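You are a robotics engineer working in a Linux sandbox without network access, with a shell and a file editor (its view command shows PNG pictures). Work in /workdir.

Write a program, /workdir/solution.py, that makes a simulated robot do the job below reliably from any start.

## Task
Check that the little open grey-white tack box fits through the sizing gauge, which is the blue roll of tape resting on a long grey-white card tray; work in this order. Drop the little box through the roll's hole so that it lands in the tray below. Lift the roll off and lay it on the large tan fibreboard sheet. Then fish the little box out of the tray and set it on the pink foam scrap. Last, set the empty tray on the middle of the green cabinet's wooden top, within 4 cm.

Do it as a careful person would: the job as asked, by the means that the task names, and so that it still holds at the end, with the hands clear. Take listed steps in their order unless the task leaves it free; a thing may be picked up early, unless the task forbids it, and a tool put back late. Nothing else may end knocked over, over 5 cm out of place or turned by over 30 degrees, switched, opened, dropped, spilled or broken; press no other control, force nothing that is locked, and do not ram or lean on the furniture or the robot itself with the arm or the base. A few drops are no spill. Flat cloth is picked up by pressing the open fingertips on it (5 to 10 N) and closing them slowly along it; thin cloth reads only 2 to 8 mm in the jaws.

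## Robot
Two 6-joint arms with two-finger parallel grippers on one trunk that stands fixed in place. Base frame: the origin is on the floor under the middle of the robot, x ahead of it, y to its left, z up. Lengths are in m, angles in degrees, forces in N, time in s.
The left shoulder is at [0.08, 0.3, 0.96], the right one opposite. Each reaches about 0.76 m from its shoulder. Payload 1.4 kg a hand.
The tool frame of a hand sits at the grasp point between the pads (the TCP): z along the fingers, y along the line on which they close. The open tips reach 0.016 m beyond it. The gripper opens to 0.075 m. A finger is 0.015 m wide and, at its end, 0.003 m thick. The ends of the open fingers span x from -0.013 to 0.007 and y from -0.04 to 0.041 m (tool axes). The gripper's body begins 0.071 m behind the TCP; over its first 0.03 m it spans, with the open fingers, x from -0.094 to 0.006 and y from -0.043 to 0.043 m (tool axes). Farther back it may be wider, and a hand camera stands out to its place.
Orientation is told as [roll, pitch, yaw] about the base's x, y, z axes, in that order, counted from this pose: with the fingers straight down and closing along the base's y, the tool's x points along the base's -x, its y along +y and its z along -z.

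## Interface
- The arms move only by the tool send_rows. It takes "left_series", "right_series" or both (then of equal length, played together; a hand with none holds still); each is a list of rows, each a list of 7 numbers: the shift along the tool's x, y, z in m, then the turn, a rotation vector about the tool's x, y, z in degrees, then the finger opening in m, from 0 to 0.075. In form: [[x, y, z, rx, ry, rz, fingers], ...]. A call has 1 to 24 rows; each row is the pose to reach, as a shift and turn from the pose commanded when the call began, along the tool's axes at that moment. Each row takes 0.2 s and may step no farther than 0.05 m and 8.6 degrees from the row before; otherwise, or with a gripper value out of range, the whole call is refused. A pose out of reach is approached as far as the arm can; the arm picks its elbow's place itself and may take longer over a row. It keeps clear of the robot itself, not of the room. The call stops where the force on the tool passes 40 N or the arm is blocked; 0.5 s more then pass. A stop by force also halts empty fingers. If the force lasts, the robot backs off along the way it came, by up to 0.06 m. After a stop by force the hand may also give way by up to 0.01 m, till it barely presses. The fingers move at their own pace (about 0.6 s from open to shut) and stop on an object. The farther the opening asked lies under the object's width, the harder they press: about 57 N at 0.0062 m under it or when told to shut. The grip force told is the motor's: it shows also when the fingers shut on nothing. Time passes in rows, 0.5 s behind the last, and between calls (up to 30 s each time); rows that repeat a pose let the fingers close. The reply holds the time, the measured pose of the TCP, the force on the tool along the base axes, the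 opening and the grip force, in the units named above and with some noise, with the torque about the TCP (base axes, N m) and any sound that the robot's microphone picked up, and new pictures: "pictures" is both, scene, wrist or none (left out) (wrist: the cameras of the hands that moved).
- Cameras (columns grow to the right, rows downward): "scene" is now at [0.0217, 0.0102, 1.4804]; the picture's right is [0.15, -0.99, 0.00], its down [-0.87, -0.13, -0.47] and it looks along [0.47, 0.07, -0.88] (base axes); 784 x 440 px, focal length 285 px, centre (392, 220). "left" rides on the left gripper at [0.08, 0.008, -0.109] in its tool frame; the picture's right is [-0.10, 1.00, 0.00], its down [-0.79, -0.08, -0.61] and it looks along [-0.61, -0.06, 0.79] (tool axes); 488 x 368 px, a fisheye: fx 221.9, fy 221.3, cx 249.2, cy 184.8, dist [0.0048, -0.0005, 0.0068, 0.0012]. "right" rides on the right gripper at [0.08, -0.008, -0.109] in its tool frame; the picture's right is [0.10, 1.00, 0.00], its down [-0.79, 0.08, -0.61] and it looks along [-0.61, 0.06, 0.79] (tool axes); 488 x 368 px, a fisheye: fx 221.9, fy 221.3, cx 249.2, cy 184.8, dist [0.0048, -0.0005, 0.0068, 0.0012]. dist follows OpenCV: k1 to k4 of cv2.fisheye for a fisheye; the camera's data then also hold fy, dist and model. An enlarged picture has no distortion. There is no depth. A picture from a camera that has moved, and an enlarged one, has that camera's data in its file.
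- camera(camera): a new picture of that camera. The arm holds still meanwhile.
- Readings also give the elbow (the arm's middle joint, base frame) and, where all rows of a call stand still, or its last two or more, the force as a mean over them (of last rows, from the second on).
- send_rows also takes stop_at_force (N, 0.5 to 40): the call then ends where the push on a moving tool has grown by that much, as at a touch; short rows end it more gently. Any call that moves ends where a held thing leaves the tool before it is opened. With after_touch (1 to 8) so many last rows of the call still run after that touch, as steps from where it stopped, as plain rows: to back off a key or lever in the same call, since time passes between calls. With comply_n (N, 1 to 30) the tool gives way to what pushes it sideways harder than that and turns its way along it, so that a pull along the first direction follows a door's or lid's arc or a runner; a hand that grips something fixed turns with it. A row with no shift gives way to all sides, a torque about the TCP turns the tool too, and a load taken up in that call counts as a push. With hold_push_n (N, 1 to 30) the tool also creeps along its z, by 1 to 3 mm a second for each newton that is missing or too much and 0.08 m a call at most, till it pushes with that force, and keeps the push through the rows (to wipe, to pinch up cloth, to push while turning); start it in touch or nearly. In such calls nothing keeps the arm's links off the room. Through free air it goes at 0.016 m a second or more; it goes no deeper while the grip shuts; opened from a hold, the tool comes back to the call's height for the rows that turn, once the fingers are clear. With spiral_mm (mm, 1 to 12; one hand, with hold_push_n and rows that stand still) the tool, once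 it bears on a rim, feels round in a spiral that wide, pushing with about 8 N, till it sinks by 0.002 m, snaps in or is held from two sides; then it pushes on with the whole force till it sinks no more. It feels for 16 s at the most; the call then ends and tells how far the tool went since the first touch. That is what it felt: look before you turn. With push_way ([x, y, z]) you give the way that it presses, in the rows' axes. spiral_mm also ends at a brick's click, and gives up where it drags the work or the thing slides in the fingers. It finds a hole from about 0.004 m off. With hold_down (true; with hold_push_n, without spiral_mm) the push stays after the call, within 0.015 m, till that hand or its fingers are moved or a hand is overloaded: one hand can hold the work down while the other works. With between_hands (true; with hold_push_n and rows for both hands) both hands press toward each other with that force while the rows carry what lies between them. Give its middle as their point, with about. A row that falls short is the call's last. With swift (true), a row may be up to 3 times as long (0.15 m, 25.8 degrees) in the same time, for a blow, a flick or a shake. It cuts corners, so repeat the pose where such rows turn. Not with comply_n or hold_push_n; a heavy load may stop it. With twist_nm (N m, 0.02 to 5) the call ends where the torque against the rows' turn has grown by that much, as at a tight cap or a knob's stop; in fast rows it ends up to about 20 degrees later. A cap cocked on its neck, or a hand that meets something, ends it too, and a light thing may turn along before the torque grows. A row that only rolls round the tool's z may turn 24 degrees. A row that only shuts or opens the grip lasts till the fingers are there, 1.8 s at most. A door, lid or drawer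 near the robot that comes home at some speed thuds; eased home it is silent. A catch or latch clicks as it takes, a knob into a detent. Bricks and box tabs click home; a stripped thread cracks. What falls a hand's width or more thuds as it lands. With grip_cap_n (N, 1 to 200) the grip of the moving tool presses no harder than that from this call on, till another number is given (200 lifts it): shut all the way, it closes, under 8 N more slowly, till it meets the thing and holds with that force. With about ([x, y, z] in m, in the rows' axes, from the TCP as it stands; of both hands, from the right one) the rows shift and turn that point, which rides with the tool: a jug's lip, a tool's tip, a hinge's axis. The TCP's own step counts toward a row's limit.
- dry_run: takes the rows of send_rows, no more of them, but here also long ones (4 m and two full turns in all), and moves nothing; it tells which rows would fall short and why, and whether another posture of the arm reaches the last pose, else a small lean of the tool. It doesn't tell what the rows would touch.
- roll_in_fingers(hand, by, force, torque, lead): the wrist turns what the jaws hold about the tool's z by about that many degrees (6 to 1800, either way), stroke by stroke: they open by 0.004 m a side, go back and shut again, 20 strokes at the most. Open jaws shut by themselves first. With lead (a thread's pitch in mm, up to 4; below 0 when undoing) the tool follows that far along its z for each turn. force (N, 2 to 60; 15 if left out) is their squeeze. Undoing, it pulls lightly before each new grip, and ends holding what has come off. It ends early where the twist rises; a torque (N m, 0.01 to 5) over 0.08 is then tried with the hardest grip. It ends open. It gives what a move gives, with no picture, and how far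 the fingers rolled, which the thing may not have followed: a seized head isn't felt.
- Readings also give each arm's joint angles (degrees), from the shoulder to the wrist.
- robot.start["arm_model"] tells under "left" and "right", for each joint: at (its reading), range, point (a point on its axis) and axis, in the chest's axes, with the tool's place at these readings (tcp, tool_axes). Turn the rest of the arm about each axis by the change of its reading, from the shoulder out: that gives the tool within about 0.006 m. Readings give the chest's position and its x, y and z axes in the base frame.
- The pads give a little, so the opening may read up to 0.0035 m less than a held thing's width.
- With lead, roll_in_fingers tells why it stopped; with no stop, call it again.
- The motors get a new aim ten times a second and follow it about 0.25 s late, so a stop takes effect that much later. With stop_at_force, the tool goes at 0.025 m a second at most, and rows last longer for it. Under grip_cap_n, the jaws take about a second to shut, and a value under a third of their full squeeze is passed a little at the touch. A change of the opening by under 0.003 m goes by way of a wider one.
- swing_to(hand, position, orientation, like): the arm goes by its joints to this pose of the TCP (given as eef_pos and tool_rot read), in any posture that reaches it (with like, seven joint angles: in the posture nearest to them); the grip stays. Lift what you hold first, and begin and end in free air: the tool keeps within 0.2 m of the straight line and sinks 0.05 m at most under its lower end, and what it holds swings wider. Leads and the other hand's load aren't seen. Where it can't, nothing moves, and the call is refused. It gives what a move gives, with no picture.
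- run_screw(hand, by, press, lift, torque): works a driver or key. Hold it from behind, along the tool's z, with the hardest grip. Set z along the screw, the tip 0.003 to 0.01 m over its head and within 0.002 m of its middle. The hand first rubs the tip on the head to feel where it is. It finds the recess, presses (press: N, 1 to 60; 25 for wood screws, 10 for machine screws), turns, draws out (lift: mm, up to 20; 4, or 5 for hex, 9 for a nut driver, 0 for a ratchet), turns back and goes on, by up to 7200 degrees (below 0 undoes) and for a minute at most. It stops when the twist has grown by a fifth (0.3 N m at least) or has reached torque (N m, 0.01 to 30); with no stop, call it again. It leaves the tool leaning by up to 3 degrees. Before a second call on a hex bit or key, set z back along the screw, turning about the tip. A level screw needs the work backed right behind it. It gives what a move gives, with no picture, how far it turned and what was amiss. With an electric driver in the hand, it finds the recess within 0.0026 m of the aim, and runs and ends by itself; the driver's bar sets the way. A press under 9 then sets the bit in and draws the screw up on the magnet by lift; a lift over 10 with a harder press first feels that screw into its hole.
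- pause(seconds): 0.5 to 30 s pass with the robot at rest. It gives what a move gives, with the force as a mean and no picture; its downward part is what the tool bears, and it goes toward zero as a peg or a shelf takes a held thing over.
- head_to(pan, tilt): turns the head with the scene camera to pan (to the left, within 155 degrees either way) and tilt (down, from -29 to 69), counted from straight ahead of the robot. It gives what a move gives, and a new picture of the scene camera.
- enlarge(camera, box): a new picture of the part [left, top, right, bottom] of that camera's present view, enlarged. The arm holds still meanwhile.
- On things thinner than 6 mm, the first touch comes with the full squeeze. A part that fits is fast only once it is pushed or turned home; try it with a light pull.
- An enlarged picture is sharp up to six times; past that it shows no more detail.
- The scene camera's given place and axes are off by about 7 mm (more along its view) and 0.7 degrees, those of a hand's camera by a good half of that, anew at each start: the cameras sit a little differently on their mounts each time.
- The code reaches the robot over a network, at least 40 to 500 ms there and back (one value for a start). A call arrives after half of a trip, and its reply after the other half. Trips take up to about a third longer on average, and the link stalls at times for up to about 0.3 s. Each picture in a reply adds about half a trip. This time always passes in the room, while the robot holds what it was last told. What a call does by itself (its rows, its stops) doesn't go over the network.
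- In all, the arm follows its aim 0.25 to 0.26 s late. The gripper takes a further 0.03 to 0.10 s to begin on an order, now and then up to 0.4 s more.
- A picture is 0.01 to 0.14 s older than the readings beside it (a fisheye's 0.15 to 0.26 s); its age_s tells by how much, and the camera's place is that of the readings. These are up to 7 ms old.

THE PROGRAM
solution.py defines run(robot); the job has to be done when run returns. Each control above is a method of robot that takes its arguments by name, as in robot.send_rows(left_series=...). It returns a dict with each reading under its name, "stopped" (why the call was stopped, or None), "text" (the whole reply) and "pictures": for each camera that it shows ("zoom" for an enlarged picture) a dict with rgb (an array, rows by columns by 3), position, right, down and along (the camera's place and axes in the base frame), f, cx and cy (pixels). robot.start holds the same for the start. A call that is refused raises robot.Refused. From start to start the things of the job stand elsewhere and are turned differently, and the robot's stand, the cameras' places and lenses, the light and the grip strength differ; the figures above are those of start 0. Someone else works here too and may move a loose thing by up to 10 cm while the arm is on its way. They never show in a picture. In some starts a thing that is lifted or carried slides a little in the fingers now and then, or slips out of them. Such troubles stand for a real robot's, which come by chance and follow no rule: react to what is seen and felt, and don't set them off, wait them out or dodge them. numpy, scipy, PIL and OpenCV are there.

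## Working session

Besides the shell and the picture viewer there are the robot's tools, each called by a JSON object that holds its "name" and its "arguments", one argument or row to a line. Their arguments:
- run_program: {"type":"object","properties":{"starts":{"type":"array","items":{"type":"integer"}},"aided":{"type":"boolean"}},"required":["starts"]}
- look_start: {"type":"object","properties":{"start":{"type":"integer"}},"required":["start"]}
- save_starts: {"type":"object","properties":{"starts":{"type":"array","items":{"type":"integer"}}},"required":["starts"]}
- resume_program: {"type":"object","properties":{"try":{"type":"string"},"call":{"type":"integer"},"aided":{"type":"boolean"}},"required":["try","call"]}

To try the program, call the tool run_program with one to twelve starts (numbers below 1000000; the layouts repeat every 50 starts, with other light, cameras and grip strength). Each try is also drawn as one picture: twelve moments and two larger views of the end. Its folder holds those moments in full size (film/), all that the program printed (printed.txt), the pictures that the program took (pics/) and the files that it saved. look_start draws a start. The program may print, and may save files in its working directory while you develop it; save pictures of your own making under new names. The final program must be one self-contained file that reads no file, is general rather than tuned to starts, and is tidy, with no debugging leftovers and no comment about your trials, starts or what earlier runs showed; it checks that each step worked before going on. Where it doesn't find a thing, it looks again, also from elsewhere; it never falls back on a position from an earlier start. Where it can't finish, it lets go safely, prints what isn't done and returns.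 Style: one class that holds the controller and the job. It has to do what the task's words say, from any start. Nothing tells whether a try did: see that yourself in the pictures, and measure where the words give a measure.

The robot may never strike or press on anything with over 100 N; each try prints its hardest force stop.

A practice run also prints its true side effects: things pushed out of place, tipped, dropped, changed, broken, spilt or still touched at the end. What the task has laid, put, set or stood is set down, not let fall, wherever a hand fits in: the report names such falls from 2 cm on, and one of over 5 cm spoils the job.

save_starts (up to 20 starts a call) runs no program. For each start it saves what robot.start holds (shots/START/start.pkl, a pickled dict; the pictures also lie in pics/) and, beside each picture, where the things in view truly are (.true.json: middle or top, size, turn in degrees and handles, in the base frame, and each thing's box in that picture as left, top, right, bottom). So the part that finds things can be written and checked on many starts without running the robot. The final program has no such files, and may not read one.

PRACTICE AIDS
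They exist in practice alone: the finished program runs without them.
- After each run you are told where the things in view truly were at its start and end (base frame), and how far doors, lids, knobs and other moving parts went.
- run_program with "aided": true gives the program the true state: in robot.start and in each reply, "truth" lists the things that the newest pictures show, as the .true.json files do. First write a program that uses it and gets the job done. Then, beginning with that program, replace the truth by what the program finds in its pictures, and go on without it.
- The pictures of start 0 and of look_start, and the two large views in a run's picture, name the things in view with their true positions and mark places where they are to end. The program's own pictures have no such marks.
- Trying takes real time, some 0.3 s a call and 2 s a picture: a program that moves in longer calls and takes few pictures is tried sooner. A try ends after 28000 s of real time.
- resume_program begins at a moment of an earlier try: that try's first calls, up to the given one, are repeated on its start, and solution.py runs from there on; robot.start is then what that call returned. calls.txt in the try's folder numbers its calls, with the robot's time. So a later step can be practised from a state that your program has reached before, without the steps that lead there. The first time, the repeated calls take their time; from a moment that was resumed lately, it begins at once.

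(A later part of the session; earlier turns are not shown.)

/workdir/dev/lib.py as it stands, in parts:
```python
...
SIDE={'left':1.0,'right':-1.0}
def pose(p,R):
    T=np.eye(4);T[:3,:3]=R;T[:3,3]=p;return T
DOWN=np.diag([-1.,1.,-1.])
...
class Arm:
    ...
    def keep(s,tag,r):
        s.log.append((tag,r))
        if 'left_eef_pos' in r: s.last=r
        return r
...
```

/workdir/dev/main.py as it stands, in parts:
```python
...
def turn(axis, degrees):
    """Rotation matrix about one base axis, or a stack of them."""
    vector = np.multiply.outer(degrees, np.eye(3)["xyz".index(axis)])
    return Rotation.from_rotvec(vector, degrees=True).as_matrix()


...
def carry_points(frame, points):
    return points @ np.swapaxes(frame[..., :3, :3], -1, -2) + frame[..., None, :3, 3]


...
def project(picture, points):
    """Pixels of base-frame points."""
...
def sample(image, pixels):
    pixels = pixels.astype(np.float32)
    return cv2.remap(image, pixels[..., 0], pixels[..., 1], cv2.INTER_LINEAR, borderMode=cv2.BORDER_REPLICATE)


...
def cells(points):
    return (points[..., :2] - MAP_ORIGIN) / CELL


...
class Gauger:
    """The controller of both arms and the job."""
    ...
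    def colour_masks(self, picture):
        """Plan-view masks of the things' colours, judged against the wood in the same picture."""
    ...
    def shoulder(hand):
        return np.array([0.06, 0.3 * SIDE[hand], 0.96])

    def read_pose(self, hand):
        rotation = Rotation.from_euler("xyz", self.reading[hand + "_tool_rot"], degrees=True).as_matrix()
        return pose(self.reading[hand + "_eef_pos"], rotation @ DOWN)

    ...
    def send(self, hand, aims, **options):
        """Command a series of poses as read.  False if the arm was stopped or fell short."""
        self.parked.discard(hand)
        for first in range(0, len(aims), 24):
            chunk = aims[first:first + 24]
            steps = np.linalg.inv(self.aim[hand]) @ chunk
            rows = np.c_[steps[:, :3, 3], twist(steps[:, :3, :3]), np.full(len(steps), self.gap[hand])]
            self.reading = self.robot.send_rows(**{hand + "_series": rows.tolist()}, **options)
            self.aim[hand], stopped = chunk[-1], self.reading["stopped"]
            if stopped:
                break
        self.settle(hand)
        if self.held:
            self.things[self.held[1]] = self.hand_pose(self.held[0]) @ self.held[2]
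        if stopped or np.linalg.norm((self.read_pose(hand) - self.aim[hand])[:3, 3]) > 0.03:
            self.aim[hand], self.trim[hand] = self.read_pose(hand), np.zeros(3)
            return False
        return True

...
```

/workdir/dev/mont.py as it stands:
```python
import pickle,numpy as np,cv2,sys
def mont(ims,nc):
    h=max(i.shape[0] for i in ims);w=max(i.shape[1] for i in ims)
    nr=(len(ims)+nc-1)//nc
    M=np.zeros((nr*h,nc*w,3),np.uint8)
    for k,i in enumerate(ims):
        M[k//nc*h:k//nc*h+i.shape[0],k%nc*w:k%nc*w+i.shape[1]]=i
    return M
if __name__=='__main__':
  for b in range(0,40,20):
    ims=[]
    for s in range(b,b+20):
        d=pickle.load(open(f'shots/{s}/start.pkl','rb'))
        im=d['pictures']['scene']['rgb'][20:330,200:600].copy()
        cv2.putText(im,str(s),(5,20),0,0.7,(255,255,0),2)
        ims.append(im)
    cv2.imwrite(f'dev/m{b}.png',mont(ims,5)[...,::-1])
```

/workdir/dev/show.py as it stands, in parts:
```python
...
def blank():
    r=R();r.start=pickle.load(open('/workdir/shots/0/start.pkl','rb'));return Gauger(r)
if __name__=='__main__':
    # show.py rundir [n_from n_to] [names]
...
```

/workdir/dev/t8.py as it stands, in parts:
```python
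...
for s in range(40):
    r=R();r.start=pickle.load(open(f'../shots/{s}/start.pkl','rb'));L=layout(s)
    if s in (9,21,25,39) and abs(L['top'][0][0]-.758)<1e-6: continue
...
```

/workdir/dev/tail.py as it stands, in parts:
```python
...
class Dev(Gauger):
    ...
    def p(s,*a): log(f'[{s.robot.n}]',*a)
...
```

{"name": "run_program", "arguments": {
  "starts": [6,7,9,38,25,36],
  "aided": true
}}

```text
start 6: the program ran to its end; ended at 436 s after 395 calls; force stops 0; side effects: none; picture: runs/009_start6/film.png
truly, at the start (base frame, m): small tack box middle [0.52, -0.096, 0.878], turned 147.0 degrees; white card tray middle [0.571, 0.006, 0.885], turned -135.0 degrees; masking tape middle [0.571, 0.006, 0.912], turned -135.0 degrees; tan fibreboard sheet middle [0.39, 0.102, 0.871], turned 40.0 degrees; pink foam offcut middle [0.703, -0.081, 0.871], turned 87.0 degrees; green cabinet worktop top [0.677, 0.112, 0.87], turned -45.0 degrees; top green cabinet drawer middle [0.631, 0.065, 0.744], slid to 0.0 (shut 0.0, open 0.445)
truly, at the end (base frame, m): small tack box middle [0.571, 0.006, 0.882], turned -135.0 degrees; white card tray middle [0.57, 0.007, 0.885], turned -135.0 degrees; masking tape middle [0.457, 0.091, 0.884], turned 169.0 degrees; tan fibreboard sheet middle [0.397, 0.09, 0.871], turned 40.0 degrees; pink foam offcut middle [0.703, -0.081, 0.871], turned 87.0 degrees; green cabinet worktop top [0.677, 0.112, 0.87], turned -45.0 degrees
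truly, parts that move: top green cabinet drawer slides from 0 (shut) to 445 (open) mm: 0 at the start, 0 to 0 on the way, 0 at the end; second green cabinet drawer slides from 0 (shut) to 445 (open) mm: 0 at the start, 0 to 0 on the way, 0 at the end; third green cabinet drawer slides from 0 (shut) to 445 (open) mm: 0 at the start, 0 to 0 on the way, 0 at the end
Not done: lay the roll on the fibreboard sheet; set the box on the foam scrap; set the tray on the middle of the top.

start 7: the program ran to its end; ended at 276 s after 255 calls; force stops 0; side effects: none; picture: runs/009_start7/film.png
truly, at the start (base frame, m): small tack box middle [0.435, 0.103, 0.878], turned 31.0 degrees; white card tray middle [0.652, 0.055, 0.885], turned -135.0 degrees; masking tape middle [0.652, 0.055, 0.912], turned -135.0 degrees; tan fibreboard sheet middle [0.573, 0.238, 0.871], turned -119.0 degrees; pink foam offcut middle [0.77, -0.159, 0.871], turned 123.0 degrees; green cabinet worktop top [0.748, 0.112, 0.87], turned -45.0 degrees; top green cabinet drawer middle [0.701, 0.065, 0.744], slid to 0.0 (shut 0.0, open 0.445)
truly, at the end (base frame, m): small tack box middle [0.744, -0.155, 0.88], turned 10.0 degrees; white card tray middle [0.739, 0.1, 0.885], turned -131.0 degrees; masking tape middle [0.566, 0.25, 0.884], turned -89.0 degrees; tan fibreboard sheet middle [0.573, 0.238, 0.871], turned -119.0 degrees; pink foam offcut middle [0.771, -0.158, 0.871], turned 123.0 degrees; green cabinet worktop top [0.748, 0.112, 0.87], turned -45.0 degrees
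truly, parts that move: top green cabinet drawer slides from 0 (shut) to 445 (open) mm: 0 at the start, 0 to 0 on the way, 0 at the end; second green cabinet drawer slides from 0 (shut) to 445 (open) mm: 0 at the start, 0 to 0 on the way, 0 at the end; third green cabinet drawer slides from 0 (shut) to 445 (open) mm: 0 at the start, 0 to 0 on the way, 0 at the end
GIVE UP 148 ('right', 'box')
Done: the box passed the gauge, and roll, box and tray are in their places.

start 9: the program ran to its end; ended at 288 s after 203 calls; force stops 0; side effects: none; picture: runs/009_start9/film.png
truly, at the start (base frame, m): small tack box middle [0.527, 0.006, 0.878], turned 59.0 degrees; white card tray middle [0.65, -0.135, 0.885], turned -180.0 degrees; masking tape middle [0.65, -0.135, 0.912], turned 180.0 degrees; tan fibreboard sheet middle [0.681, 0.031, 0.871], turned 0.0 degrees; pink foam offcut middle [0.644, -0.391, 0.871], turned 23.0 degrees; green cabinet worktop top [0.758, -0.2, 0.87], turned -90.0 degrees; top green cabinet drawer middle [0.692, -0.2, 0.744], slid to 0.0 (shut 0.0, open 0.445); second green cabinet drawer middle [0.692, -0.2, 0.609], slid to 0.0 (shut 0.0, open 0.445)
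truly, at the end (base frame, m): small tack box middle [0.649, -0.384, 0.88], turned 30.0 degrees; white card tray middle [0.77, -0.194, 0.885], turned -150.0 degrees; masking tape middle [0.657, 0.016, 0.884], turned -174.0 degrees; tan fibreboard sheet middle [0.681, 0.031, 0.871], turned 0.0 degrees; pink foam offcut middle [0.646, -0.391, 0.871], turned 23.0 degrees; green cabinet worktop top [0.758, -0.2, 0.87], turned -90.0 degrees
truly, parts that move: top green cabinet drawer slides from 0 (shut) to 445 (open) mm: 0 at the start, 0 to 0 on the way, 0 at the end; second green cabinet drawer slides from 0 (shut) to 445 (open) mm: 0 at the start, 0 to 0 on the way, 0 at the end; third green cabinet drawer slides from 0 (shut) to 445 (open) mm: 0 at the start, 0 to 0 on the way, 0 at the end
Done: the box passed the gauge, and roll, box and tray are in their places.

start 38: the program ran to its end; ended at 228 s after 212 calls; force stops 0; side effects: none; picture: runs/009_start38/film.png
truly, at the start (base frame, m): small tack box middle [0.423, -0.083, 0.878], turned 9.0 degrees; white card tray middle [0.547, 0.05, 0.885], turned -90.0 degrees; masking tape middle [0.547, 0.05, 0.912], turned -90.0 degrees; tan fibreboard sheet middle [0.387, 0.055, 0.871], turned 0.0 degrees; pink foam offcut middle [0.68, -0.075, 0.871], turned 80.0 degrees; green cabinet worktop top [0.6, 0.158, 0.87], turned 0.0 degrees; top green cabinet drawer middle [0.6, 0.092, 0.744], slid to 0.0 (shut 0.0, open 0.445); packet of tacks middle [0.747, 0.25, 0.873], turned -90.0 degrees; second green cabinet drawer middle [0.6, 0.092, 0.609], slid to 0.0 (shut 0.0, open 0.445)
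truly, at the end (base frame, m): small tack box middle [0.664, -0.07, 0.88], turned -70.0 degrees; white card tray middle [0.599, 0.157, 0.885], turned -61.0 degrees; masking tape middle [0.379, 0.043, 0.884], turned -118.0 degrees; tan fibreboard sheet middle [0.387, 0.055, 0.871], turned 0.0 degrees; pink foam offcut middle [0.681, -0.074, 0.871], turned 80.0 degrees; green cabinet worktop top [0.6, 0.158, 0.87], turned 0.0 degrees
truly, parts that move: top green cabinet drawer slides from 0 (shut) to 445 (open) mm: 0 at the start, 0 to 0 on the way, 0 at the end; second green cabinet drawer slides from 0 (shut) to 445 (open) mm: 0 at the start, 0 to 0 on the way, 0 at the end; third green cabinet drawer slides from 0 (shut) to 445 (open) mm: 0 at the start, 0 to 0 on the way, 0 at the end
Done: the box passed the gauge, and roll, box and tray are in their places.

start 25: the program ran to its end; ended at 249 s after 199 calls; force stops 0; side effects: none; picture: runs/009_start25/film.png
truly, at the start (base frame, m): small tack box middle [0.507, -0.084, 0.878], turned 39.0 degrees; white card tray middle [0.65, -0.132, 0.885], turned -180.0 degrees; masking tape middle [0.65, -0.132, 0.912], turned 180.0 degrees; tan fibreboard sheet middle [0.561, 0.099, 0.871], turned -63.0 degrees; pink foam offcut middle [0.674, -0.256, 0.871], turned -19.0 degrees; green cabinet worktop top [0.758, -0.1, 0.87], turned -90.0 degrees; top green cabinet drawer middle [0.692, -0.1, 0.744], slid to 0.0 (shut 0.0, open 0.445)
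truly, at the end (base frame, m): small tack box middle [0.682, -0.256, 0.88], turned 10.0 degrees; white card tray middle [0.742, -0.103, 0.885], turned -140.0 degrees; masking tape middle [0.546, 0.099, 0.884], turned -158.0 degrees; tan fibreboard sheet middle [0.561, 0.099, 0.871], turned -63.0 degrees; pink foam offcut middle [0.677, -0.256, 0.871], turned -19.0 degrees; green cabinet worktop top [0.758, -0.1, 0.87], turned -90.0 degrees
truly, parts that move: top green cabinet drawer slides from 0 (shut) to 445 (open) mm: 0 at the start, 0 to 0 on the way, 0 at the end; second green cabinet drawer slides from 0 (shut) to 445 (open) mm: 0 at the start, 0 to 0 on the way, 0 at the end; third green cabinet drawer slides from 0 (shut) to 445 (open) mm: 0 at the start, 0 to 0 on the way, 0 at the end
Done: the box passed the gauge, and roll, box and tray are in their places.

start 36: the program ran to its end; ended at 205 s after 191 calls; force stops 0; side effects: none; picture: runs/009_start36/film.png
truly, at the start (base frame, m): small tack box middle [0.351, -0.091, 0.878], turned -6.0 degrees; white card tray middle [0.549, -0.124, 0.885], turned -135.0 degrees; masking tape middle [0.549, -0.124, 0.912], turned -135.0 degrees; tan fibreboard sheet middle [0.48, 0.114, 0.871], turned 98.0 degrees; pink foam offcut middle [0.715, -0.225, 0.871], turned 123.0 degrees; green cabinet worktop top [0.607, -0.03, 0.87], turned -45.0 degrees; top green cabinet drawer middle [0.56, -0.076, 0.744], slid to 0.0 (shut 0.0, open 0.445); second green cabinet drawer middle [0.56, -0.076, 0.609], slid to 0.0 (shut 0.0, open 0.445)
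truly, at the end (base frame, m): small tack box middle [0.705, -0.224, 0.88], turned 110.0 degrees; white card tray middle [0.611, -0.031, 0.885], turned -110.0 degrees; masking tape middle [0.491, 0.105, 0.884], turned -101.0 degrees; tan fibreboard sheet middle [0.48, 0.114, 0.871], turned 98.0 degrees; pink foam offcut middle [0.719, -0.224, 0.871], turned 123.0 degrees; green cabinet worktop top [0.607, -0.03, 0.87], turned -45.0 degrees; top green cabinet drawer middle [0.56, -0.076, 0.744], slid to 0.0 (shut 0.0, open 0.445)
truly, parts that move: top green cabinet drawer slides from 0 (shut) to 445 (open) mm: 0 at the start, 0 to 0 on the way, 0 at the end; second green cabinet drawer slides from 0 (shut) to 445 (open) mm: 0 at the start, 0 to 0 on the way, 0 at the end; third green cabinet drawer slides from 0 (shut) to 445 (open) mm: 0 at the start, 0 to 0 on the way, 0 at the end
Done: the box passed the gauge, and roll, box and tray are in their places.
```

```bash
cd /workdir; dev/lg 009_start6 40 145 260 | grep -v appr; echo; dev/lg 009_start7 0 300 260 | sed -e 's/sheet([^)]*) //; s/foam([^)]*) //'
```

```text
[40]   inhand True q0.64 [0.6 -0.4 -0.6] [1.6 0.0 0.6] gap 0.0347 ERR[-2.8 7.8 0.0]t1
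[41]   look roll True q0.80 [1.7 -2.5 -0.0] [0.1 -0.1 -0.0] bias [2.9 -2.7 -1.5] [-0.9 1.3 0.0] ERR[-1.0 5.3 0.0]t1
[49]   letgo box ERR[-1.4 5.7 -0.6]t1 ([0.572, 0.005, 0.924], [0.915, 0.932], -135.0)
[51]   grip 0.045 0.0445 0.1
[58] survey True sheet(0.390 0.094 0.872 y0 t0) foam(0.699 -0.080 0.872 y0 t0) roll(0.570 0.011 0.912 y-0 t0)ERR[-1.0 4.6 0.5]t0 tray(0.570 0.011 0.885 y45 t0)ERR[-1.3 4.5 0.0]t0 box(0.572 0.010 0.881 y43 t0)ERR[-0.3 4.9 -1.4]t0
[58] plan roll sheet ('left', '(0.561 0.058 0.923 h-0 s0 t34)', 0.046, 0.0165, 'sheet') 0.1s
[61]   mount left [1.6 -0.5 -1.2]
[62]   look roll True q0.83 [-5.8 13.3 -2.9] [0.5 1.8 0.0] bias [11.0 -9.5 2.9] [0.4 -1.9 -0.0] 
[67]   look roll True q0.81 [0.9 0.1 -2.8] [0.4 0.4 0.0] bias [10.2 -10.0 5.7] [0.2 -2.4 -0.0] 
[83]   grip 0.0 0.0184 33.1
[86]   inhand True q0.78 [7.7 4.2 -7.5] [1.7 -0.9 -1.1] gap 0.0184 ERR[-2.1 6.3 0.6]t1
[89]   inhand True q0.80 [0.1 0.0 0.2] [0.1 0.2 -0.1] gap 0.0184 ERR[-0.7 8.0 -2.8]t3
[90]   look sheet True q0.81 [0.8 -2.7 5.1] [0.7 1.5 -1.1] bias [8.2 -8.1 0.5] [0.4 -4.0 1.1] ERR[-0.7 4.9 1.2]t3
[97]   letgo roll ERR[-0.7 5.9 0.2]t2 ([0.389, 0.089, 0.89], [0.875, 0.905], -114.0)
[99]   grip 0.033 0.0323 0.1
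[108] survey True sheet(0.359 0.027 0.872 y0 t0) foam(0.694 -0.075 0.872 y0 t0) roll(0.394 0.091 0.882 y0 t0)ERR[0.7 5.8 -1.5]t0 tray(0.568 0.012 0.885 y45 t0)ERR[-1.5 4.6 0.0]t0 box(0.571 0.011 0.881 y45 t0)ERR[-0.4 4.9 -1.4]t0
[108] plan roll sheet ('left', '(0.356 0.120 0.893 h45 s0 t22)', 0.046, 0.0165, 'left') 0.2s
[111]   look roll True q0.78 [-2.6 -0.8 -2.7] [-0.3 -1.6 -0.0] bias [9.9 -6.0 3.2] [-0.2 -2.6 1.1] 
[114]   look roll True q0.77 [0.2 -0.8 0.5] [-0.1 0.2 0.0] bias [9.4 -5.4 2.7] [-0.1 -2.7 1.1] 
[122]   grip 0.0 0.0177 33.9
[125]   inhand True q0.79 [0.3 -0.1 -0.6] [0.6 -0.4 -0.3] gap 0.0177 ERR[-1.5 4.8 -1.1]t1
[128]   inhand True q0.79 [0.5 0.6 -0.6] [-0.1 -0.2 0.0] gap 0.0177 ERR[-3.6 3.6 -1.2]t0
[135]   letgo roll ERR[-3.5 3.9 -1.7]t1 ([0.462, 0.089, 0.885], [0.871, 0.898], -169.0)
[137]   grip 0.033 0.0326 0.0

[13] survey True roll(0.650 0.052 0.912 y-0 t0)ERR[-1.9 -2.9 0.5]t0 tray(0.650 0.052 0.885 y45 t0)ERR[-2.3 -2.8 0.0]t0 box(0.433 0.100 0.878 y31 t0)ERR[-2.4 -3.4 0.0]t0 foam(0.761 -0.157 0.872 y0 t0)
[13] plan box roll ('left', '(0.432 0.100 0.888 h-59 s-0 t46)', 0.075, 0.05, 'roll') 0.5s
[16]   mount left [-2.3 -1.8 1.7]
[17]   look box True q0.92 [-0.6 1.8 -6.4] [3.1 0.2 -0.9] bias [1.4 -1.3 6.4] [-2.7 -1.7 0.9] 
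[19]     appr True (0.432 0.100 0.911 h-59 s-0 t46) miss [0.2 0.2 5.0] calls 2 F [-0.8 -1.1 1.4]
[20]   look box True q0.92 [-0.7 -0.9 -0.2] [-0.2 0.1 -0.5] bias [1.5 -0.2 6.6] [-2.5 -1.7 1.4] 
[22]     appr True (0.432 0.100 0.905 h-59 s-0 t46) miss [0.2 -0.2 4.3] calls 2 F [0.1 -0.1 1.4]
[26]     appr True (0.432 0.100 0.888 h-59 s-0 t46) miss [0.4 -0.7 0.9] calls 4 F [-0.3 0.0 1.6]
[28]   grip 0.0 0.0475 22.7
[31]   inhand True q0.71 [-2.9 0.4 2.8] [1.2 -0.3 1.0] gap 0.0475 ERR[-1.1 -7.0 0.1]t1
[35]   inhand True q0.62 [0.0 -0.4 0.5] [0.3 0.2 0.4] gap 0.0475 ERR[1.9 -4.6 3.1]t3
[36]   look roll True q0.83 [-1.6 -1.3 -3.5] [-0.1 0.0 0.0] bias [2.5 1.6 10.1] [-2.3 -1.7 1.4] ERR[0.3 -5.9 -0.3]t3
[38]     appr True (0.647 0.056 0.957 h-40 s1 t50) miss [-1.0 -1.4 -3.6] calls 2 F [5.7 -1.0 1.1]
[39]   inhand True q0.66 [1.0 0.1 -1.4] [1.4 -0.2 0.5] gap 0.0475 ERR[-0.2 -5.2 -0.3]t2
[40]   look roll True q0.80 [0.2 -0.3 -0.4] [-0.1 0.0 0.0] bias [2.2 1.8 10.5] [-2.2 -1.7 1.4] ERR[-0.1 -5.5 -0.8]t2
[42]     appr True (0.648 0.055 0.953 h-40 s1 t50) miss [-1.2 -0.1 -4.6] calls 2 F [-1.8 0.9 -1.1]
[46]     appr True (0.648 0.055 0.934 h-40 s1 t50) miss [0.5 -0.3 3.3] calls 4 F [-2.8 0.9 -1.8]
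[47]   letgo box ERR[-1.5 -6.1 -0.5]t2 ([0.652, 0.058, 0.928], [0.919, 0.937], 50.0)
[49]   grip 0.059 0.0594 0.0
[57] survey True roll(0.650 0.052 0.912 y-0 t0)ERR[-1.9 -2.9 0.5]t0 tray(0.650 0.052 0.885 y45 t0)ERR[-2.3 -2.8 0.0]t0 box(0.654 0.052 0.881 y50 t0)ERR[-1.1 -3.1 -1.4]t0
[57] plan roll sheet ('left', '(0.608 0.026 0.921 h-45 s0 t46)', 0.046, 0.0165, 'sheet') 0.1s
[60]   look roll True q0.83 [0.7 4.0 0.3] [0.1 -0.1 -0.0] bias [3.4 -2.1 10.2] [-2.4 -1.6 1.4] 
[64]     appr True (0.608 0.026 0.950 h-45 s0 t46) miss [0.4 0.0 0.7] calls 4 F [-1.1 1.1 -1.4]
[65]   look roll True q0.84 [1.0 -0.3 -0.2] [0.1 0.2 0.0] bias [2.4 -2.3 10.4] [-2.4 -1.9 1.4] 
[67]     appr True (0.608 0.026 0.944 h-45 s0 t46) miss [-0.1 -0.3 -0.7] calls 2 F [7.4 -2.0 1.5]
[69]     appr True (0.608 0.026 0.921 h-45 s0 t46) miss [-0.6 -0.6 0.2] calls 2 F [7.9 -2.4 0.2]
[71]   grip 0.0 0.0185 38.1
[74]   inhand True q0.85 [6.6 -3.1 -6.0] [0.2 -0.4 -0.2] gap 0.0185 ERR[-2.6 -2.8 -0.9]t1
[77]   inhand True q0.86 [-0.9 -0.8 0.2] [-0.1 -0.1 0.1] gap 0.0185 ERR[-0.7 0.6 -3.8]t4
[78]   look sheet True q0.83 [-0.6 -3.7 3.6] [0.4 0.6 -0.5] bias [2.2 1.4 6.8] [-2.6 -2.5 1.9] ERR[-1.0 -3.1 -0.0]t4
[82]     appr True (0.555 0.204 0.905 h-10 s-0 t42) miss [-3.3 0.4 -3.4] calls 4 F [-4.5 0.7 -1.5]
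[84]     appr True (0.555 0.204 0.893 h-10 s-0 t42) miss [0.1 -0.2 3.3] calls 2 F [0.0 0.2 0.4]
[85]   letgo roll ERR[-0.9 -2.8 0.4]t3 ([0.566, 0.25, 0.887], [0.871, 0.903], -89.0)
[87]   grip 0.033 0.0323 0.0
[96] survey True roll(0.566 0.248 0.882 y0 t0)ERR[-0.3 -1.7 -1.5]t0 tray(0.649 0.053 0.885 y46 t0)ERR[-2.2 -3.1 0.0]t0 box(0.654 0.053 0.881 y50 t0)ERR[-0.4 -3.2 -1.4]t0
[96] plan box foam ('left', '(0.649 0.057 0.891 h-40 s0 t46)', 0.075, 0.05, 'right') 0.4s
[100]   look tray True q0.87 [-2.9 4.3 -3.0] [0.3 -0.1 0.8] bias [6.6 -1.5 9.8] [-2.9 -2.6 1.1] 
[104]     appr True (0.649 0.057 0.925 h-40 s0 t46) miss [1.9 1.1 12.2] calls 4 F [2.8 -0.4 1.0]
[105]   look tray True q0.79 [1.7 0.3 0.1] [-0.3 -0.1 -0.3] bias [5.1 -2.4 9.7] [-2.7 -2.4 1.4] 
[113]     appr True (0.649 0.057 0.919 h-40 s0 t46) miss [2.4 -1.2 20.1] calls 8 F [-7.3 2.8 -1.1]
[117]     appr True (0.649 0.057 0.891 h-40 s0 t46) miss [1.3 -1.3 0.4] calls 4 F [7.8 -2.1 0.4]
[119]   grip 0.0 0.0472 21.9
[122]   inhand True q0.56 [-10.0 -0.1 10.9] [9.0 -0.9 6.4] gap 0.0472 ERR[9.8 -11.8 -1.2]t1
[125]   inhand True q0.61 [10.8 2.9 -15.1] [-12.9 0.7 -8.6] gap 0.0472 ERR[-1.4 3.6 -2.9]t2
[127]     appr True (0.456 0.091 0.897 h-70 s-0 t46) miss [-1.6 2.0 1.2] calls 2 F [-3.3 1.8 1.3]
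[131]     appr True (0.456 0.091 0.885 h-70 s-0 t46) miss [0.3 0.4 1.6] calls 4 F [-0.3 1.5 1.8]
[132]   letgo box ERR[-2.6 1.4 -2.7]t1 ([0.463, 0.091, 0.88], [0.872, 0.888], 20.0)
[134]   grip 0.059 0.0594 0.0
[144] survey True roll(0.566 0.248 0.882 y0 t0)ERR[-0.3 -1.7 -1.5]t0 tray(0.650 0.053 0.885 y45 t0)ERR[-2.3 -3.3 0.0]t0 box(0.461 0.088 0.878 y20 t0)ERR[-1.9 -2.6 0.0]t0
[144] plan box foam ('right', '(0.436 0.079 0.888 h20 s0 t46)', 0.066, 0.036, 'foam') 4.1s
[147]   mount right [-2.6 -0.0 3.8]
[148]   look box False q0.35 [0.0 0.0 0.0] [0.0 0.0 0.0] bias [0.0 0.0 0.0] [0.0 0.0 0.0] 
[148] GIVE UP ('right', 'box')
[156] survey True roll(0.566 0.248 0.882 y0 t0)ERR[-0.3 -1.7 -1.5]t0 tray(0.650 0.053 0.885 y45 t0)ERR[-2.3 -3.3 0.0]t0 box(0.535 0.066 0.878 y20 t0)ERR[-2.0 -2.7 0.0]t0
[156] plan box foam ('right', '(0.510 0.057 0.888 h20 s0 t46)', 0.066, 0.036, 'foam') 2.1s
[159]   look box True q0.85 [-4.4 -6.8 -1.2] [0.3 0.1 0.6] bias [7.6 2.6 1.2] [-0.3 0.1 -0.6] 
[163]     appr True (0.510 0.057 0.911 h20 s0 t46) miss [0.9 -0.2 3.5] calls 4 F [0.1 -1.1 1.4]
[164]   look box True q0.86 [0.4 -1.7 -0.0] [0.5 0.5 0.3] bias [8.4 4.2 1.3] [-1.0 -0.0 -0.9] 
[166]     appr True (0.510 0.057 0.905 h20 s0 t46) miss [0.3 0.6 2.5] calls 2 F [0.2 -0.3 0.9]
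[170]     appr True (0.510 0.057 0.888 h20 s0 t46) miss [-0.4 0.6 0.0] calls 4 F [1.1 -0.3 1.6]
[172]   grip 0.0 0.0343 22.2
[175]   inhand True q0.71 [-2.5 0.5 2.7] [1.2 -0.6 0.5] gap 0.0343 ERR[0.9 -1.6 0.7]t2
[178]   inhand True q0.69 [1.0 -0.6 -0.8] [-1.7 0.4 -0.7] gap 0.0343 ERR[-1.6 -2.5 -2.0]t4
[179]   look foam True q0.93 [4.7 2.9 2.7] [-0.7 0.4 -0.1] bias [3.2 2.4 -1.5] [-0.4 -0.6 -0.8] ERR[3.1 0.2 0.4]t4
[181]     appr True (0.716 -0.162 0.899 h10 s0 t50) miss [-2.9 1.7 0.3] calls 2 F [-4.1 0.0 0.2]
[183]     appr True (0.716 -0.162 0.887 h10 s0 t50) miss [1.1 1.8 3.9] calls 2 F [4.1 1.8 1.8]
[184]   letgo box ERR[2.5 -0.4 0.7]t5 ([0.744, -0.155, 0.882], [0.872, 0.892], 10.0)
[186]   grip 0.045 0.0452 0.1
[196] survey True roll(0.566 0.248 0.882 y0 t0)ERR[-0.3 -1.7 -1.5]t0 tray(0.650 0.053 0.885 y45 t0)ERR[-2.3 -3.3 0.0]t0 box(0.744 -0.158 0.878 y10 t0)ERR[0.1 -3.0 -2.0]t0
[196] plan tray top ('left', '(0.596 0.015 0.896 h-45 s11 t46)', 0.03, 0.0026, 'top') 0.2s
[199]   look tray True q0.79 [2.0 -0.4 0.9] [0.3 0.6 -0.3] bias [3.1 -3.0 8.8] [-2.7 -3.1 1.8] 
[203]     appr True (0.596 0.015 0.925 h-45 s11 t46) miss [0.1 0.7 -5.8] calls 4 F [2.5 -1.1 -0.6]
[204]   look tray True q0.78 [-0.2 0.5 -1.0] [-0.1 -0.3 0.3] bias [3.5 -3.4 9.8] [-2.8 -2.8 1.5] 
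[206]     appr True (0.596 0.015 0.919 h-45 s11 t46) miss [0.2 0.3 -0.4] calls 2 F [5.8 -2.0 1.4]
[212]     appr True (0.596 0.015 0.896 h-45 s11 t46) miss [0.3 -0.5 1.4] calls 6 F [0.9 0.0 1.2]
[214]   grip 0.0 0.0023 25.6
[217]   inhand True q0.67 [-0.1 0.4 0.9] [-0.8 0.2 -0.9] gap 0.0023 ERR[-1.3 -3.0 0.0]t1
[221]   inhand True q0.62 [-0.4 0.5 1.2] [-0.8 0.1 -0.6] gap 0.0023 ERR[1.8 0.4 0.5]t3
[227]     appr True (0.685 0.061 0.908 h-40 s11 t50) miss [0.3 -0.9 4.0] calls 6 F [2.5 -2.3 0.9]
[229]     appr True (0.685 0.061 0.896 h-40 s11 t50) miss [1.5 -1.3 2.7] calls 2 F [8.1 -3.4 2.2]
[230]   letgo tray ERR[2.1 -0.6 0.4]t3 ([0.738, 0.101, 0.887], [0.87, 0.904], -131.0)
[232]   grip 0.019 0.0182 0.1
[243] survey True roll(0.566 0.248 0.882 y0 t0)ERR[-0.3 -1.7 -1.5]t0 tray(0.736 0.097 0.885 y49 t0)ERR[-2.9 -2.6 0.0]t0 box(0.744 -0.158 0.878 y10 t0)ERR[0.1 -3.0 -2.0]t0
[245]   grip 0.0 0.0 38.6
[247]   grip 0.03 0.03 0.1
[249]   grip 0.0 0.0 9.6
[251]   grip 0.0 0.0 2.5
[253]   grip 0.03 0.03 0.1
[255]   grip 0.0 0.0 10.1
```

```bash
cd /workdir/dev; python - <<'EOF'
from show import *
np.set_printoptions(precision=1,suppress=True,linewidth=190)
C=pickle.load(open('../runs/009_start7/calls.pkl','rb'))
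for n,k,kw,r in C:
    if 96<n<120:
        rows=kw.get('left_series')
        print(n,k,r['time'],np.array(r['left_eef_pos'])*1e3,r['left_tool_rot'],r['left_joint angles'],(len(rows),np.array(rows[-1][:3])*1e3) if rows else '')
print([r['text'] for n,k,kw,r in C if n==101][0][:700])
import glob
M=[]
for f in glob.glob('../runs/009*/calls.pkl'):
    C=pickle.load(open(f,'rb'))
    for (n,k,kw,r),(n2,k2,kw2,r2),(n3,k3,kw3,r3) in zip(C,C[1:],C[2:]):
        if k=='send_rows' and k2=='pause':
            h='left' if 'left_series' in kw else 'right';d=lambda a,b:np.linalg.norm(np.subtract(a[h+'_eef_pos'],b[h+'_eef_pos']))*1e3
            M.append((d(r,r2),d(r2,r3) if k3!='send_rows' else np.nan))
M=np.array(M);print(len(M),np.nanpercentile(M,[50,75,90,97,100],axis=0).T)
EOF
```

```text
97 send_rows 101.0 [647.1  61.4 950.3] [-3.5, -47.1, -35.0] [18.9, 60.3, 0.0, 30.4, 44.0, 74.8, -11.3] (14, array([-294.6, -253.9,  216. ]))
98 pause 102.1 [649.1  61.1 953.9] [-3.3, -47.7, -35.2] [18.9, 60.4, 0.0, 29.8, 43.9, 74.8, -11.3] 
99 pause 103.1 [649.1  61.  954.1] [-3.3, -47.7, -35.2] [18.9, 60.4, 0.0, 29.8, 43.9, 74.8, -11.3] Traceback (most recent call last):
  File "<stdin>", line 7, in <module>
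KeyError: 'time'
```

```bash
cd /workdir/dev; python - <<'EOF'
from show import *
import json
g=blank()
F=pickle.load(open(f'../runs/009_start6/fits.pkl','rb'))
f=[f for f in F if f['n']==111][0];f0=[f for f in F if f['n']==90][0]
import glob
fs=sorted(glob.glob('../runs/009_start6/pics/*zoom.png'));ov=[p for p in fs if json.load(open(p[:-3]+'json'))['f']<900 and json.load(open(p[:-3]+'json'))['position'][2]>1.2]
print(ov[:4])
c={k:np.array(v) if isinstance(v,list) else v for k,v in json.load(open(ov[2][:-3]+'json')).items()};c['rgb']=cv2.imread(ov[2])[...,::-1].copy()
g.things=f['things'];g.outline=f['outline'];m=g.colour_masks(c)
plan=sample(c['rgb'],project(c,g.floor_plan))[...,::-1].copy()
a=plan.copy();a[m['sheet']]=(0,0,255);a[m['foam']]=(255,0,255)
for ff,col in((f0,(0,255,0)),(f,(255,255,0))):
    cv2.polylines(a,[cells(carry_points(ff['things']['sheet'],ff['outline']['sheet'])).astype(np.int32)],True,col)
cv2.imwrite('a.png',cv2.resize(np.hstack([plan[180:640,50:500],a[180:640,50:500]]),None,fx=1.6,fy=1.6))
EOF
```

```text
['../runs/009_start6/pics/012_zoom.png', '../runs/009_start6/pics/065_zoom.png', '../runs/009_start6/pics/124_zoom.png', '../runs/009_start6/pics/167_zoom.png']
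```

View /workdir/dev/a.png

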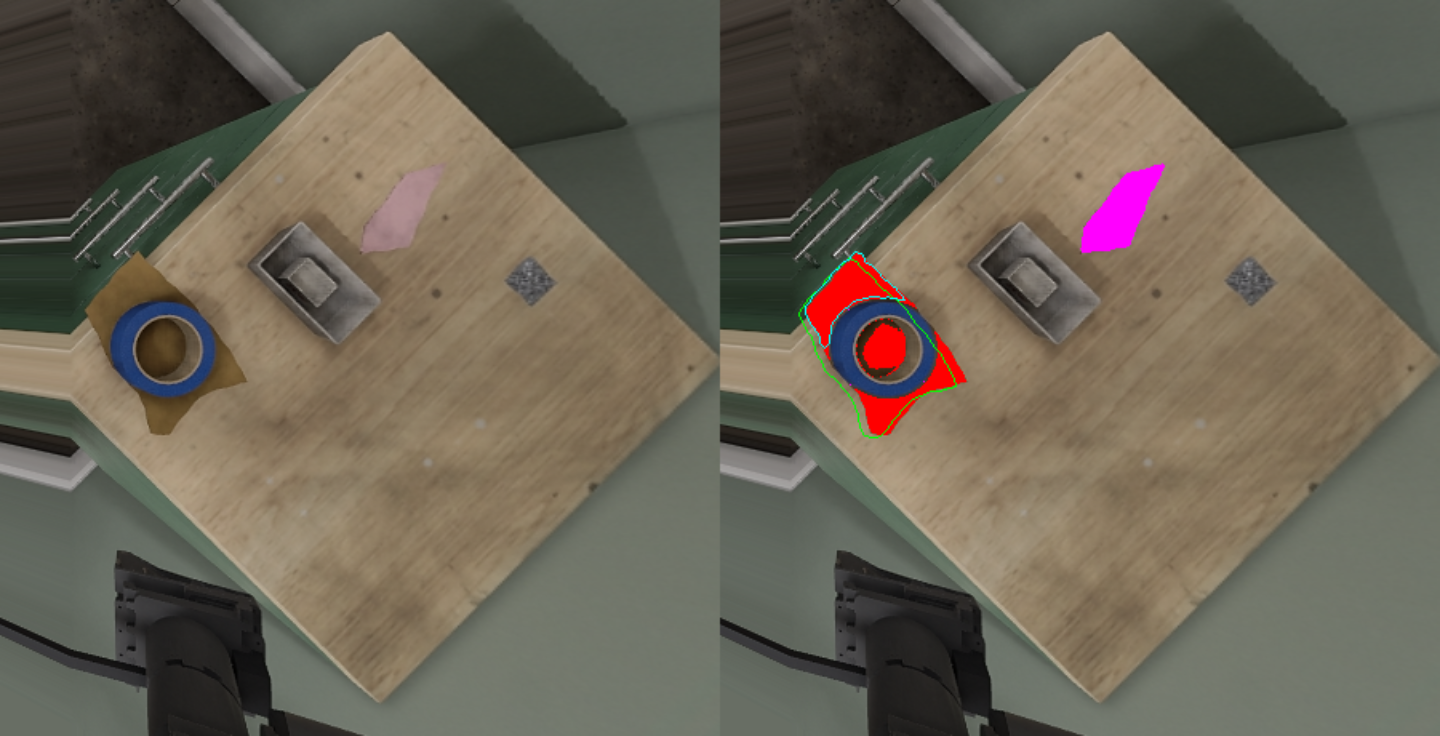

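```bash
cd /workdir/dev; python - <<'EOF'
from show import *
np.set_printoptions(precision=1,suppress=True,linewidth=190)
C=pickle.load(open('../runs/009_start7/calls.pkl','rb'))
for n,k,kw,r in C:
    if 98<n<120 and 'time' in r:
        rows=kw.get('left_series')
        print(n,k,r['time'],np.array(r['left_eef_pos'])*1e3,r['left_tool_rot'],r['left_joint angles'],(len(rows),np.array(rows[-1][:3])*1e3,np.array(rows[-1][3:6])) if rows else '')
print([r['text'] for n,k,kw,r in C if n==101][0][:400])
import glob
M=[]
for f in glob.glob('../runs/009*/calls.pkl'):
    C=pickle.load(open(f,'rb'))
    for (n,k,kw,r),(n2,k2,kw2,r2),(n3,k3,kw3,r3) in zip(C,C[1:],C[2:]):
        if k=='send_rows' and k2=='pause':
            h='left' if 'left_series' in kw else 'right';d=lambda a,b:np.linalg.norm(np.subtract(a[h+'_eef_pos'],b[h+'_eef_pos']))*1e3
            M.append((d(r,r2),d(r2,r3) if k3=='pause' else np.nan))
M=np.array(M);print(len(M),np.nanpercentile(M,[50,75,90,97,100],axis=0).T)
T=set()
for f in glob.glob('../runs/009*/calls.pkl'):
    for n,k,kw,r in pickle.load(open(f,'rb')):
        if k=='send_rows':
            for l in r['text'].split('\n'):
                if not l.startswith(('left','right','time','chest','head')): T.add(l[:150])
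print(list(T)[:20])
EOF
```

```text
99 pause 103.1 [649.1  61.  954.1] [-3.3, -47.7, -35.2] [18.9, 60.4, 0.0, 29.8, 43.9, 74.8, -11.3] 
101 send_rows 104.5 [654.5  55.6 924.1] [-3.4, -48.1, -36.1] [19.0, 61.1, 0.0, 35.5, 37.3, 74.0, -11.8] (3, array([17.9, -0.7, 22.1]), array([ 0.8, -0.1,  0.4]))
102 pause 105.6 [654.7  55.7 924.3] [-3.4, -48.1, -36.1] [19.0, 61.0, 0.0, 35.6, 37.2, 74.0, -11.8] 
103 send_rows 106.5 [656.7  53.3 948.6] [-2.5, -50.1, -36.9] [19.1, 60.4, 0.0, 32.4, 39.1, 74.0, -11.8] (1, array([-7.2, -2.2, -4.6]), array([ 0., -0.,  0.]))
104 pause 107.5 [656.3  53.9 947.2] [-2.6, -49.9, -36.9] [19.1, 60.5, 0.0, 32.5, 39.1, 74.0, -11.8] 
106 send_rows 108.7 [649.2  53.  912.6] [-3.7, -47.2, -36.0] [19.5, 60.1, 0.0, 39.4, 35.2, 74.3, -11.6] (2, array([13.3, -2.3,  9.1]), array([-0.3,  0.2, -0.1]))
107 pause 109.8 [649.2  53.  912.9] [-3.7, -47.2, -36.1] [19.5, 60.1, 0.0, 39.5, 35.2, 74.2, -11.6] 
108 send_rows 110.7 [656.3  51.  952.7] [-2.1, -50.5, -37.3] [19.4, 59.9, 0.0, 32.8, 38.6, 74.2, -11.7] (2, array([-11.2,   1.1,  -6.6]), array([0., 0., 0.]))
109 pause 111.8 [656.2  50.8 952.9] [-2.1, -50.6, -37.3] [19.4, 59.9, 0.0, 32.8, 38.6, 74.2, -11.7] 
110 send_rows 112.8 [649.7  53.1 909.3] [-3.5, -47.6, -36.2] [19.4, 59.3, 0.0, 42.0, 33.1, 74.2, -11.7] (2, array([16.6, -0.1, 10.3]), array([0., 0., 0.]))
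111 pause 113.8 [649.9  53.  909.1] [-3.5, -47.6, -36.2] [19.4, 59.4, 0.0, 42.0, 33.0, 74.2, -11.7] 
112 send_rows 114.8 [655.   51.4 948.9] [-2.1, -50.6, -37.3] [19.4, 58.6, 0.0, 36.0, 36.6, 74.2, -11.7] (2, array([-13.2,   0.6,  -8.9]), array([0., 0., 0.]))
113 pause 115.8 [655.1  51.4 948.9] [-2.1, -50.6, -37.3] [19.4, 58.6, 0.0, 36.0, 36.6, 74.2, -11.7] 
114 send_rows 118.4 [657.6  49.4 902. ] [-2.0, -51.0, -37.3] [19.5, 58.1, 0.0, 48.0, 24.7, 74.2, -11.6] (4, array([34.7,  0.9, 27.3]), array([0., 0., 0.]))
115 pause 119.4 [657.6  49.8 901.5] [-2.1, -51.0, -37.3] [19.5, 58.1, 0.0, 48.0, 24.7, 74.2, -11.6] 
116 send_rows 120.2 [654.1  51.3 901.4] [-2.1, -51.1, -37.3] [19.4, 56.6, 0.0, 51.0, 23.2, 74.1, -11.6] (1, array([ 3.4, -0.7, -3. ]), array([0., 0., 0.]))
117 pause 121.3 [654.   51.3 901.2] [-2.2, -51.0, -37.3] [19.4, 56.6, 0.0, 51.0, 23.2, 74.1, -11.6] 
118 send_rows 123.2 [653.3  50.8 901. ] [-2.2, -51.2, -37.3] [19.4, 56.3, 0.0, 51.7, 22.6, 74.0, -11.6] (1, array([ 0., -0.,  0.]), array([0., 0., 0.]))
119 pause 124.3 [653.3  50.7 901.3] [-2.1, -51.2, -37.4] [19.5, 56.3, 0.0, 51.7, 22.6, 74.0, -11.6] 
time: 104.5
left_eef_pos: [0.6545, 0.0556, 0.9241]
left_tool_rot: [-3.4, -48.1, -36.1]
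left_force: [15.5, -5.3, 1.8]
left_moment: [-0.01, 0.12, 0.05]
left_finger_gap: 0.0749
left_grip_force: 0.0
left_joint angles: [19.0, 61.1, 0.0, 35.5, 37.3, 74.0, -11.8]
left_elbow: [0.2969, 0.218, 1.088]
right_eef_pos: [0.2787, -0.3, 0.9989]
right_tool_rot: [0.0, -24.6, -0.1]
right_force: [1.2, 0.0, 0.6]
right_
542 [[ 0.2  0.4  0.9  1.9 10.3]
 [ 0.1  0.2  0.2  1.2  1.9]]
["stopped in row 2 (right hand): the force on the tool changed by as much as was asked; the commanded pose now lies on the row's line, as far along as t"]
```

```bash
cd /workdir/dev; sed -n 1,62p lib.py | grep -n -A22 "def ik"; cat > t10.py <<'EOF'
from show import *
import glob
np.set_printoptions(precision=1,suppress=True,linewidth=190)
def rp(r,h): return pose(r[h+'_eef_pos'],Rotation.from_euler("xyz",r[h+"_tool_rot"],degrees=True).as_matrix()@DOWN)
def ik(hand,T):
    sh=Gauger.shoulder(hand);w=T[:3,3]+T[:3,:3]@[-0.044,0,-0.1664];d=w-sh;q1=np.degrees(np.arctan2(d[1],d[0]));P=turn('z',q1).T
    A=P@T[:3,:3];out,_,rise=P@d;slope=np.arctan2(A[2,2],A[0,2]);out-=.02+.074*np.cos(slope);rise-=.074*np.sin(slope)
    u,f,span=.264,.2522,np.hypot(out,rise);bend=np.arccos(np.clip((span**2-u*u-f*f)/(2*u*f),-1,1));lift=np.arctan2(rise,out)+np.arctan2(f*np.sin(bend),u+f*np.cos(bend))
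    return np.array([q1,90-np.degrees(lift),np.degrees(bend),np.degrees(lift-bend-slope),(u+f-span)*1e3])
if __name__=='__main__':
  rows=[]
  for f in sorted(glob.glob('../runs/009*/calls.pkl')):
    s=int(f.split('start')[1].split('/')[0]);st=pickle.load(open(f'../shots/{s}/start.pkl','rb'));aim={h:rp(st,h) for h in SIDE}
    C=pickle.load(open(f,'rb'));last={}
    for (n,k,kw,r),(n2,k2,kw2,r2) in zip(C,C[1:]):
        if k!='send_rows': continue
        h='left' if 'left_series' in kw else 'right';x=np.array(kw[h+'_series'][-1]);aim[h]=aim[h]@pose(x[:3],Rotation.from_rotvec(x[3:6],degrees=True).as_matrix())
        if r['stopped']: aim[h]=rp(r2,h)
        if k2!='pause': continue
        a=ik(h,aim[h]);b=ik(h,rp(r2,h));d=a-last.get(h,a);last[h]=a
        rows.append(np.r_[a,b-a,d,(rp(r2,h)-aim[h])[:3,3]*1e3])
        if s==7 and 95<n<120: print(n,'cmd',a,'read-cmd',(b-a)[:4],'dcmd',d[:4],'joint',r2[h+'_joint angles'][1],r2[h+'_joint angles'][3],'miss',rows[-1][-3:])
  R_=np.array(rows)
  for lo,hi in ((-9,6),(6,12),(12,20),(20,35),(35,60),(60,300)):
    m=(R_[:,4]>lo)&(R_[:,4]<=hi);print(lo,hi,m.sum(),'jerr mean',R_[m,5:9].mean(0),'sd',R_[m,5:9].std(0),'miss sd',R_[m,-3:].std(0),'max',abs(R_[m,-3:]).max(0))
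  import matplotlib; matplotlib.use('Agg'); import matplotlib.pyplot as P
  fig,ax=P.subplots(1,4,figsize=(16,4))
  for j in range(4): ax[j].scatter(np.clip(R_[:,10+j],-8,8),R_[:,5+j],c=np.clip(R_[:,4],0,60),s=8,cmap='jet')
  P.savefig('a.png')
EOF
python t10.py
```

```text
14:def ik(h,T):
15-    T=np.asarray(T);R=T[...,:3,:3];p=T[...,:3,3]
16-    W=p+R@np.array([-0.0440,0,-0.1664])-np.array([0.06,0.3*SIDE[h],0.96])
17-    az=np.arctan2(W[...,1],W[...,0]);rad=np.hypot(W[...,0],W[...,1])-0.02
18-    c,s=np.cos(az),np.sin(az)
19-    loc=lambda v:(v[...,0]*c+v[...,1]*s,-v[...,0]*s+v[...,1]*c,v[...,2])
20-    zr,zt,zz=loc(R[...,2]);xr,xt,xz=loc(R[...,0]);yr,yt,yz=loc(R[...,1])
21-    el=np.arctan2(zz,zr);b=np.arcsin(np.clip(zt,-1,1))
22-    jr,jz=rad-0.074*np.cos(el),W[...,2]-0.074*np.sin(el)
23-    D=np.hypot(jr,jz);L1,L2=0.264,0.2522
24-    bend=np.arccos(np.clip((D*D-L1*L1-L2*L2)/(2*L1*L2),-1,1))
25-    up=np.arctan2(jz,jr)+np.arctan2(L2*np.sin(bend),L1+L2*np.cos(bend))
26-    nr,nz=np.sin(el),-np.cos(el)
27-    roll=np.arctan2(yr*nr+yz*nz,xr*nr+xz*nz)
28-    d=np.degrees
29-    return np.stack([d(az),90-d(up),d(bend)+13.76,d(up-bend-el)-13.76,d(b),d(roll)],-1),L1+L2-D
30-class Arm:
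31-    def __init__(s,robot):
32-        s.robot=robot;s.last=robot.start;s.log=[]
33-        s.cmd={h:readpose(robot.start,h) for h in SIDE};s.gap={h:0.075 for h in SIDE}
34-    def at(s,h): return readpose(s.last,h)
35-    def keep(s,tag,r):
36-        s.log.append((tag,r))
97 cmd [-19.1  60.8  14.   58.    3.8] read-cmd [ 0.2 -0.3  1.8 -0.1] dcmd [-21.5  87.4 -92.5 -14.6] joint 60.4 29.8 miss [-2.4  3.9 -9. ]
101 cmd [-19.2  59.9  22.2  50.6   9.6] read-cmd [ 0.2  1.2 -0.5  0.5] dcmd [-0.1 -0.9  8.2 -7.4] joint 61.0 35.6 miss [  0.3   2.9 -10.7]
103 cmd [-19.4  61.1  18.   53.6   6.3] read-cmd [ 0.3 -0.7  0.9 -0.8] dcmd [-0.2  1.2 -4.2  3. ] joint 60.5 32.5 miss [2.2 3.4 3.7]
106 cmd [-19.7  58.5  26.4  47.8  13.6] read-cmd [ 0.3  1.5 -0.6  1.1] dcmd [-0.3 -2.6  8.4 -5.8] joint 60.1 39.5 miss [ -1.7   3.6 -14.7]
108 cmd [-19.7  61.   18.7  53.    6.9] read-cmd [ 0.2 -1.3  0.5 -0.8] dcmd [ 0.1  2.5 -7.7  5.2] joint 59.9 32.8 miss [ 2.5  1.7 12.6]
110 cmd [-19.6  58.2  28.6  46.   16. ] read-cmd [ 0.2  1.4 -0.8  0.9] dcmd [ 0.  -2.9  9.9 -7. ] joint 59.4 42.0 miss [ -1.    2.5 -12. ]
112 cmd [-19.6  60.1  21.3  51.4   8.9] read-cmd [ 0.2 -1.5  1.1 -1.1] dcmd [ 0.   2.  -7.4  5.4] joint 58.6 36.0 miss [ 2.   1.3 12.1]
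114 cmd [-19.6  58.2  35.   39.6  23.9] read-cmd [ 0.1 -0.1 -0.6 -1.3] dcmd [  0.   -1.9  13.7 -11.8] joint 58.1 48.0 miss [ 6.4 -1.3  8.8]
116 cmd [-19.5  56.6  38.1  38.1  28.3] read-cmd [ 0.1  0.1 -1.1 -1. ] dcmd [ 0.1 -1.6  3.1 -1.5] joint 56.6 51.0 miss [ 6.8 -2.   9.1]
118 cmd [-19.5  56.6  38.1  38.1  28.3] read-cmd [ 0.  -0.3 -0.2 -1.7] dcmd [-0. -0.  0. -0.] joint 56.3 51.7 miss [ 6.1 -2.6  9.2]
-9 6 32 jerr mean [ 0.  -0.7  1.5 -0.7] sd [0.1 1.  1.6 1. ] miss sd [1.9 1.7 7.9] max [ 5.2  4.5 14.4]
6 12 40 jerr mean [ 0.  -0.4  0.6 -0.3] sd [0.2 0.8 1.  0.6] miss sd [1.8 1.6 5.9] max [ 4.4  3.4 12.6]
12 20 52 jerr mean [ 0.   0.2  0.3 -0. ] sd [0.2 0.7 0.8 0.7] miss sd [1.6 1.9 6.2] max [ 5.1  4.8 18.4]
20 35 100 jerr mean [ 0.   0.1  0.1 -0.1] sd [0.2 0.7 0.7 0.7] miss sd [2.4 1.9 7.2] max [ 6.8  6.2 14.1]
35 60 66 jerr mean [ 0.   0.1 -0.   0. ] sd [0.2 0.7 0.6 0.6] miss sd [2.1 1.6 6.9] max [ 7.5  3.4 18.7]
60 300 258 jerr mean [-0.  -0.  -0.1  0.1] sd [0.2 0.5 0.5 0.6] miss sd [2.  1.2 4.9] max [ 6.1  3.4 15.8]Traceback (most recent call last):
  File "/workdir/dev/t10.py", line 26, in <module>
    import matplotlib; matplotlib.use('Agg'); import matplotlib.pyplot as P
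    ^^^^^^^^^^^^^^^^^
ModuleNotFoundError: No module named 'matplotlib'
```

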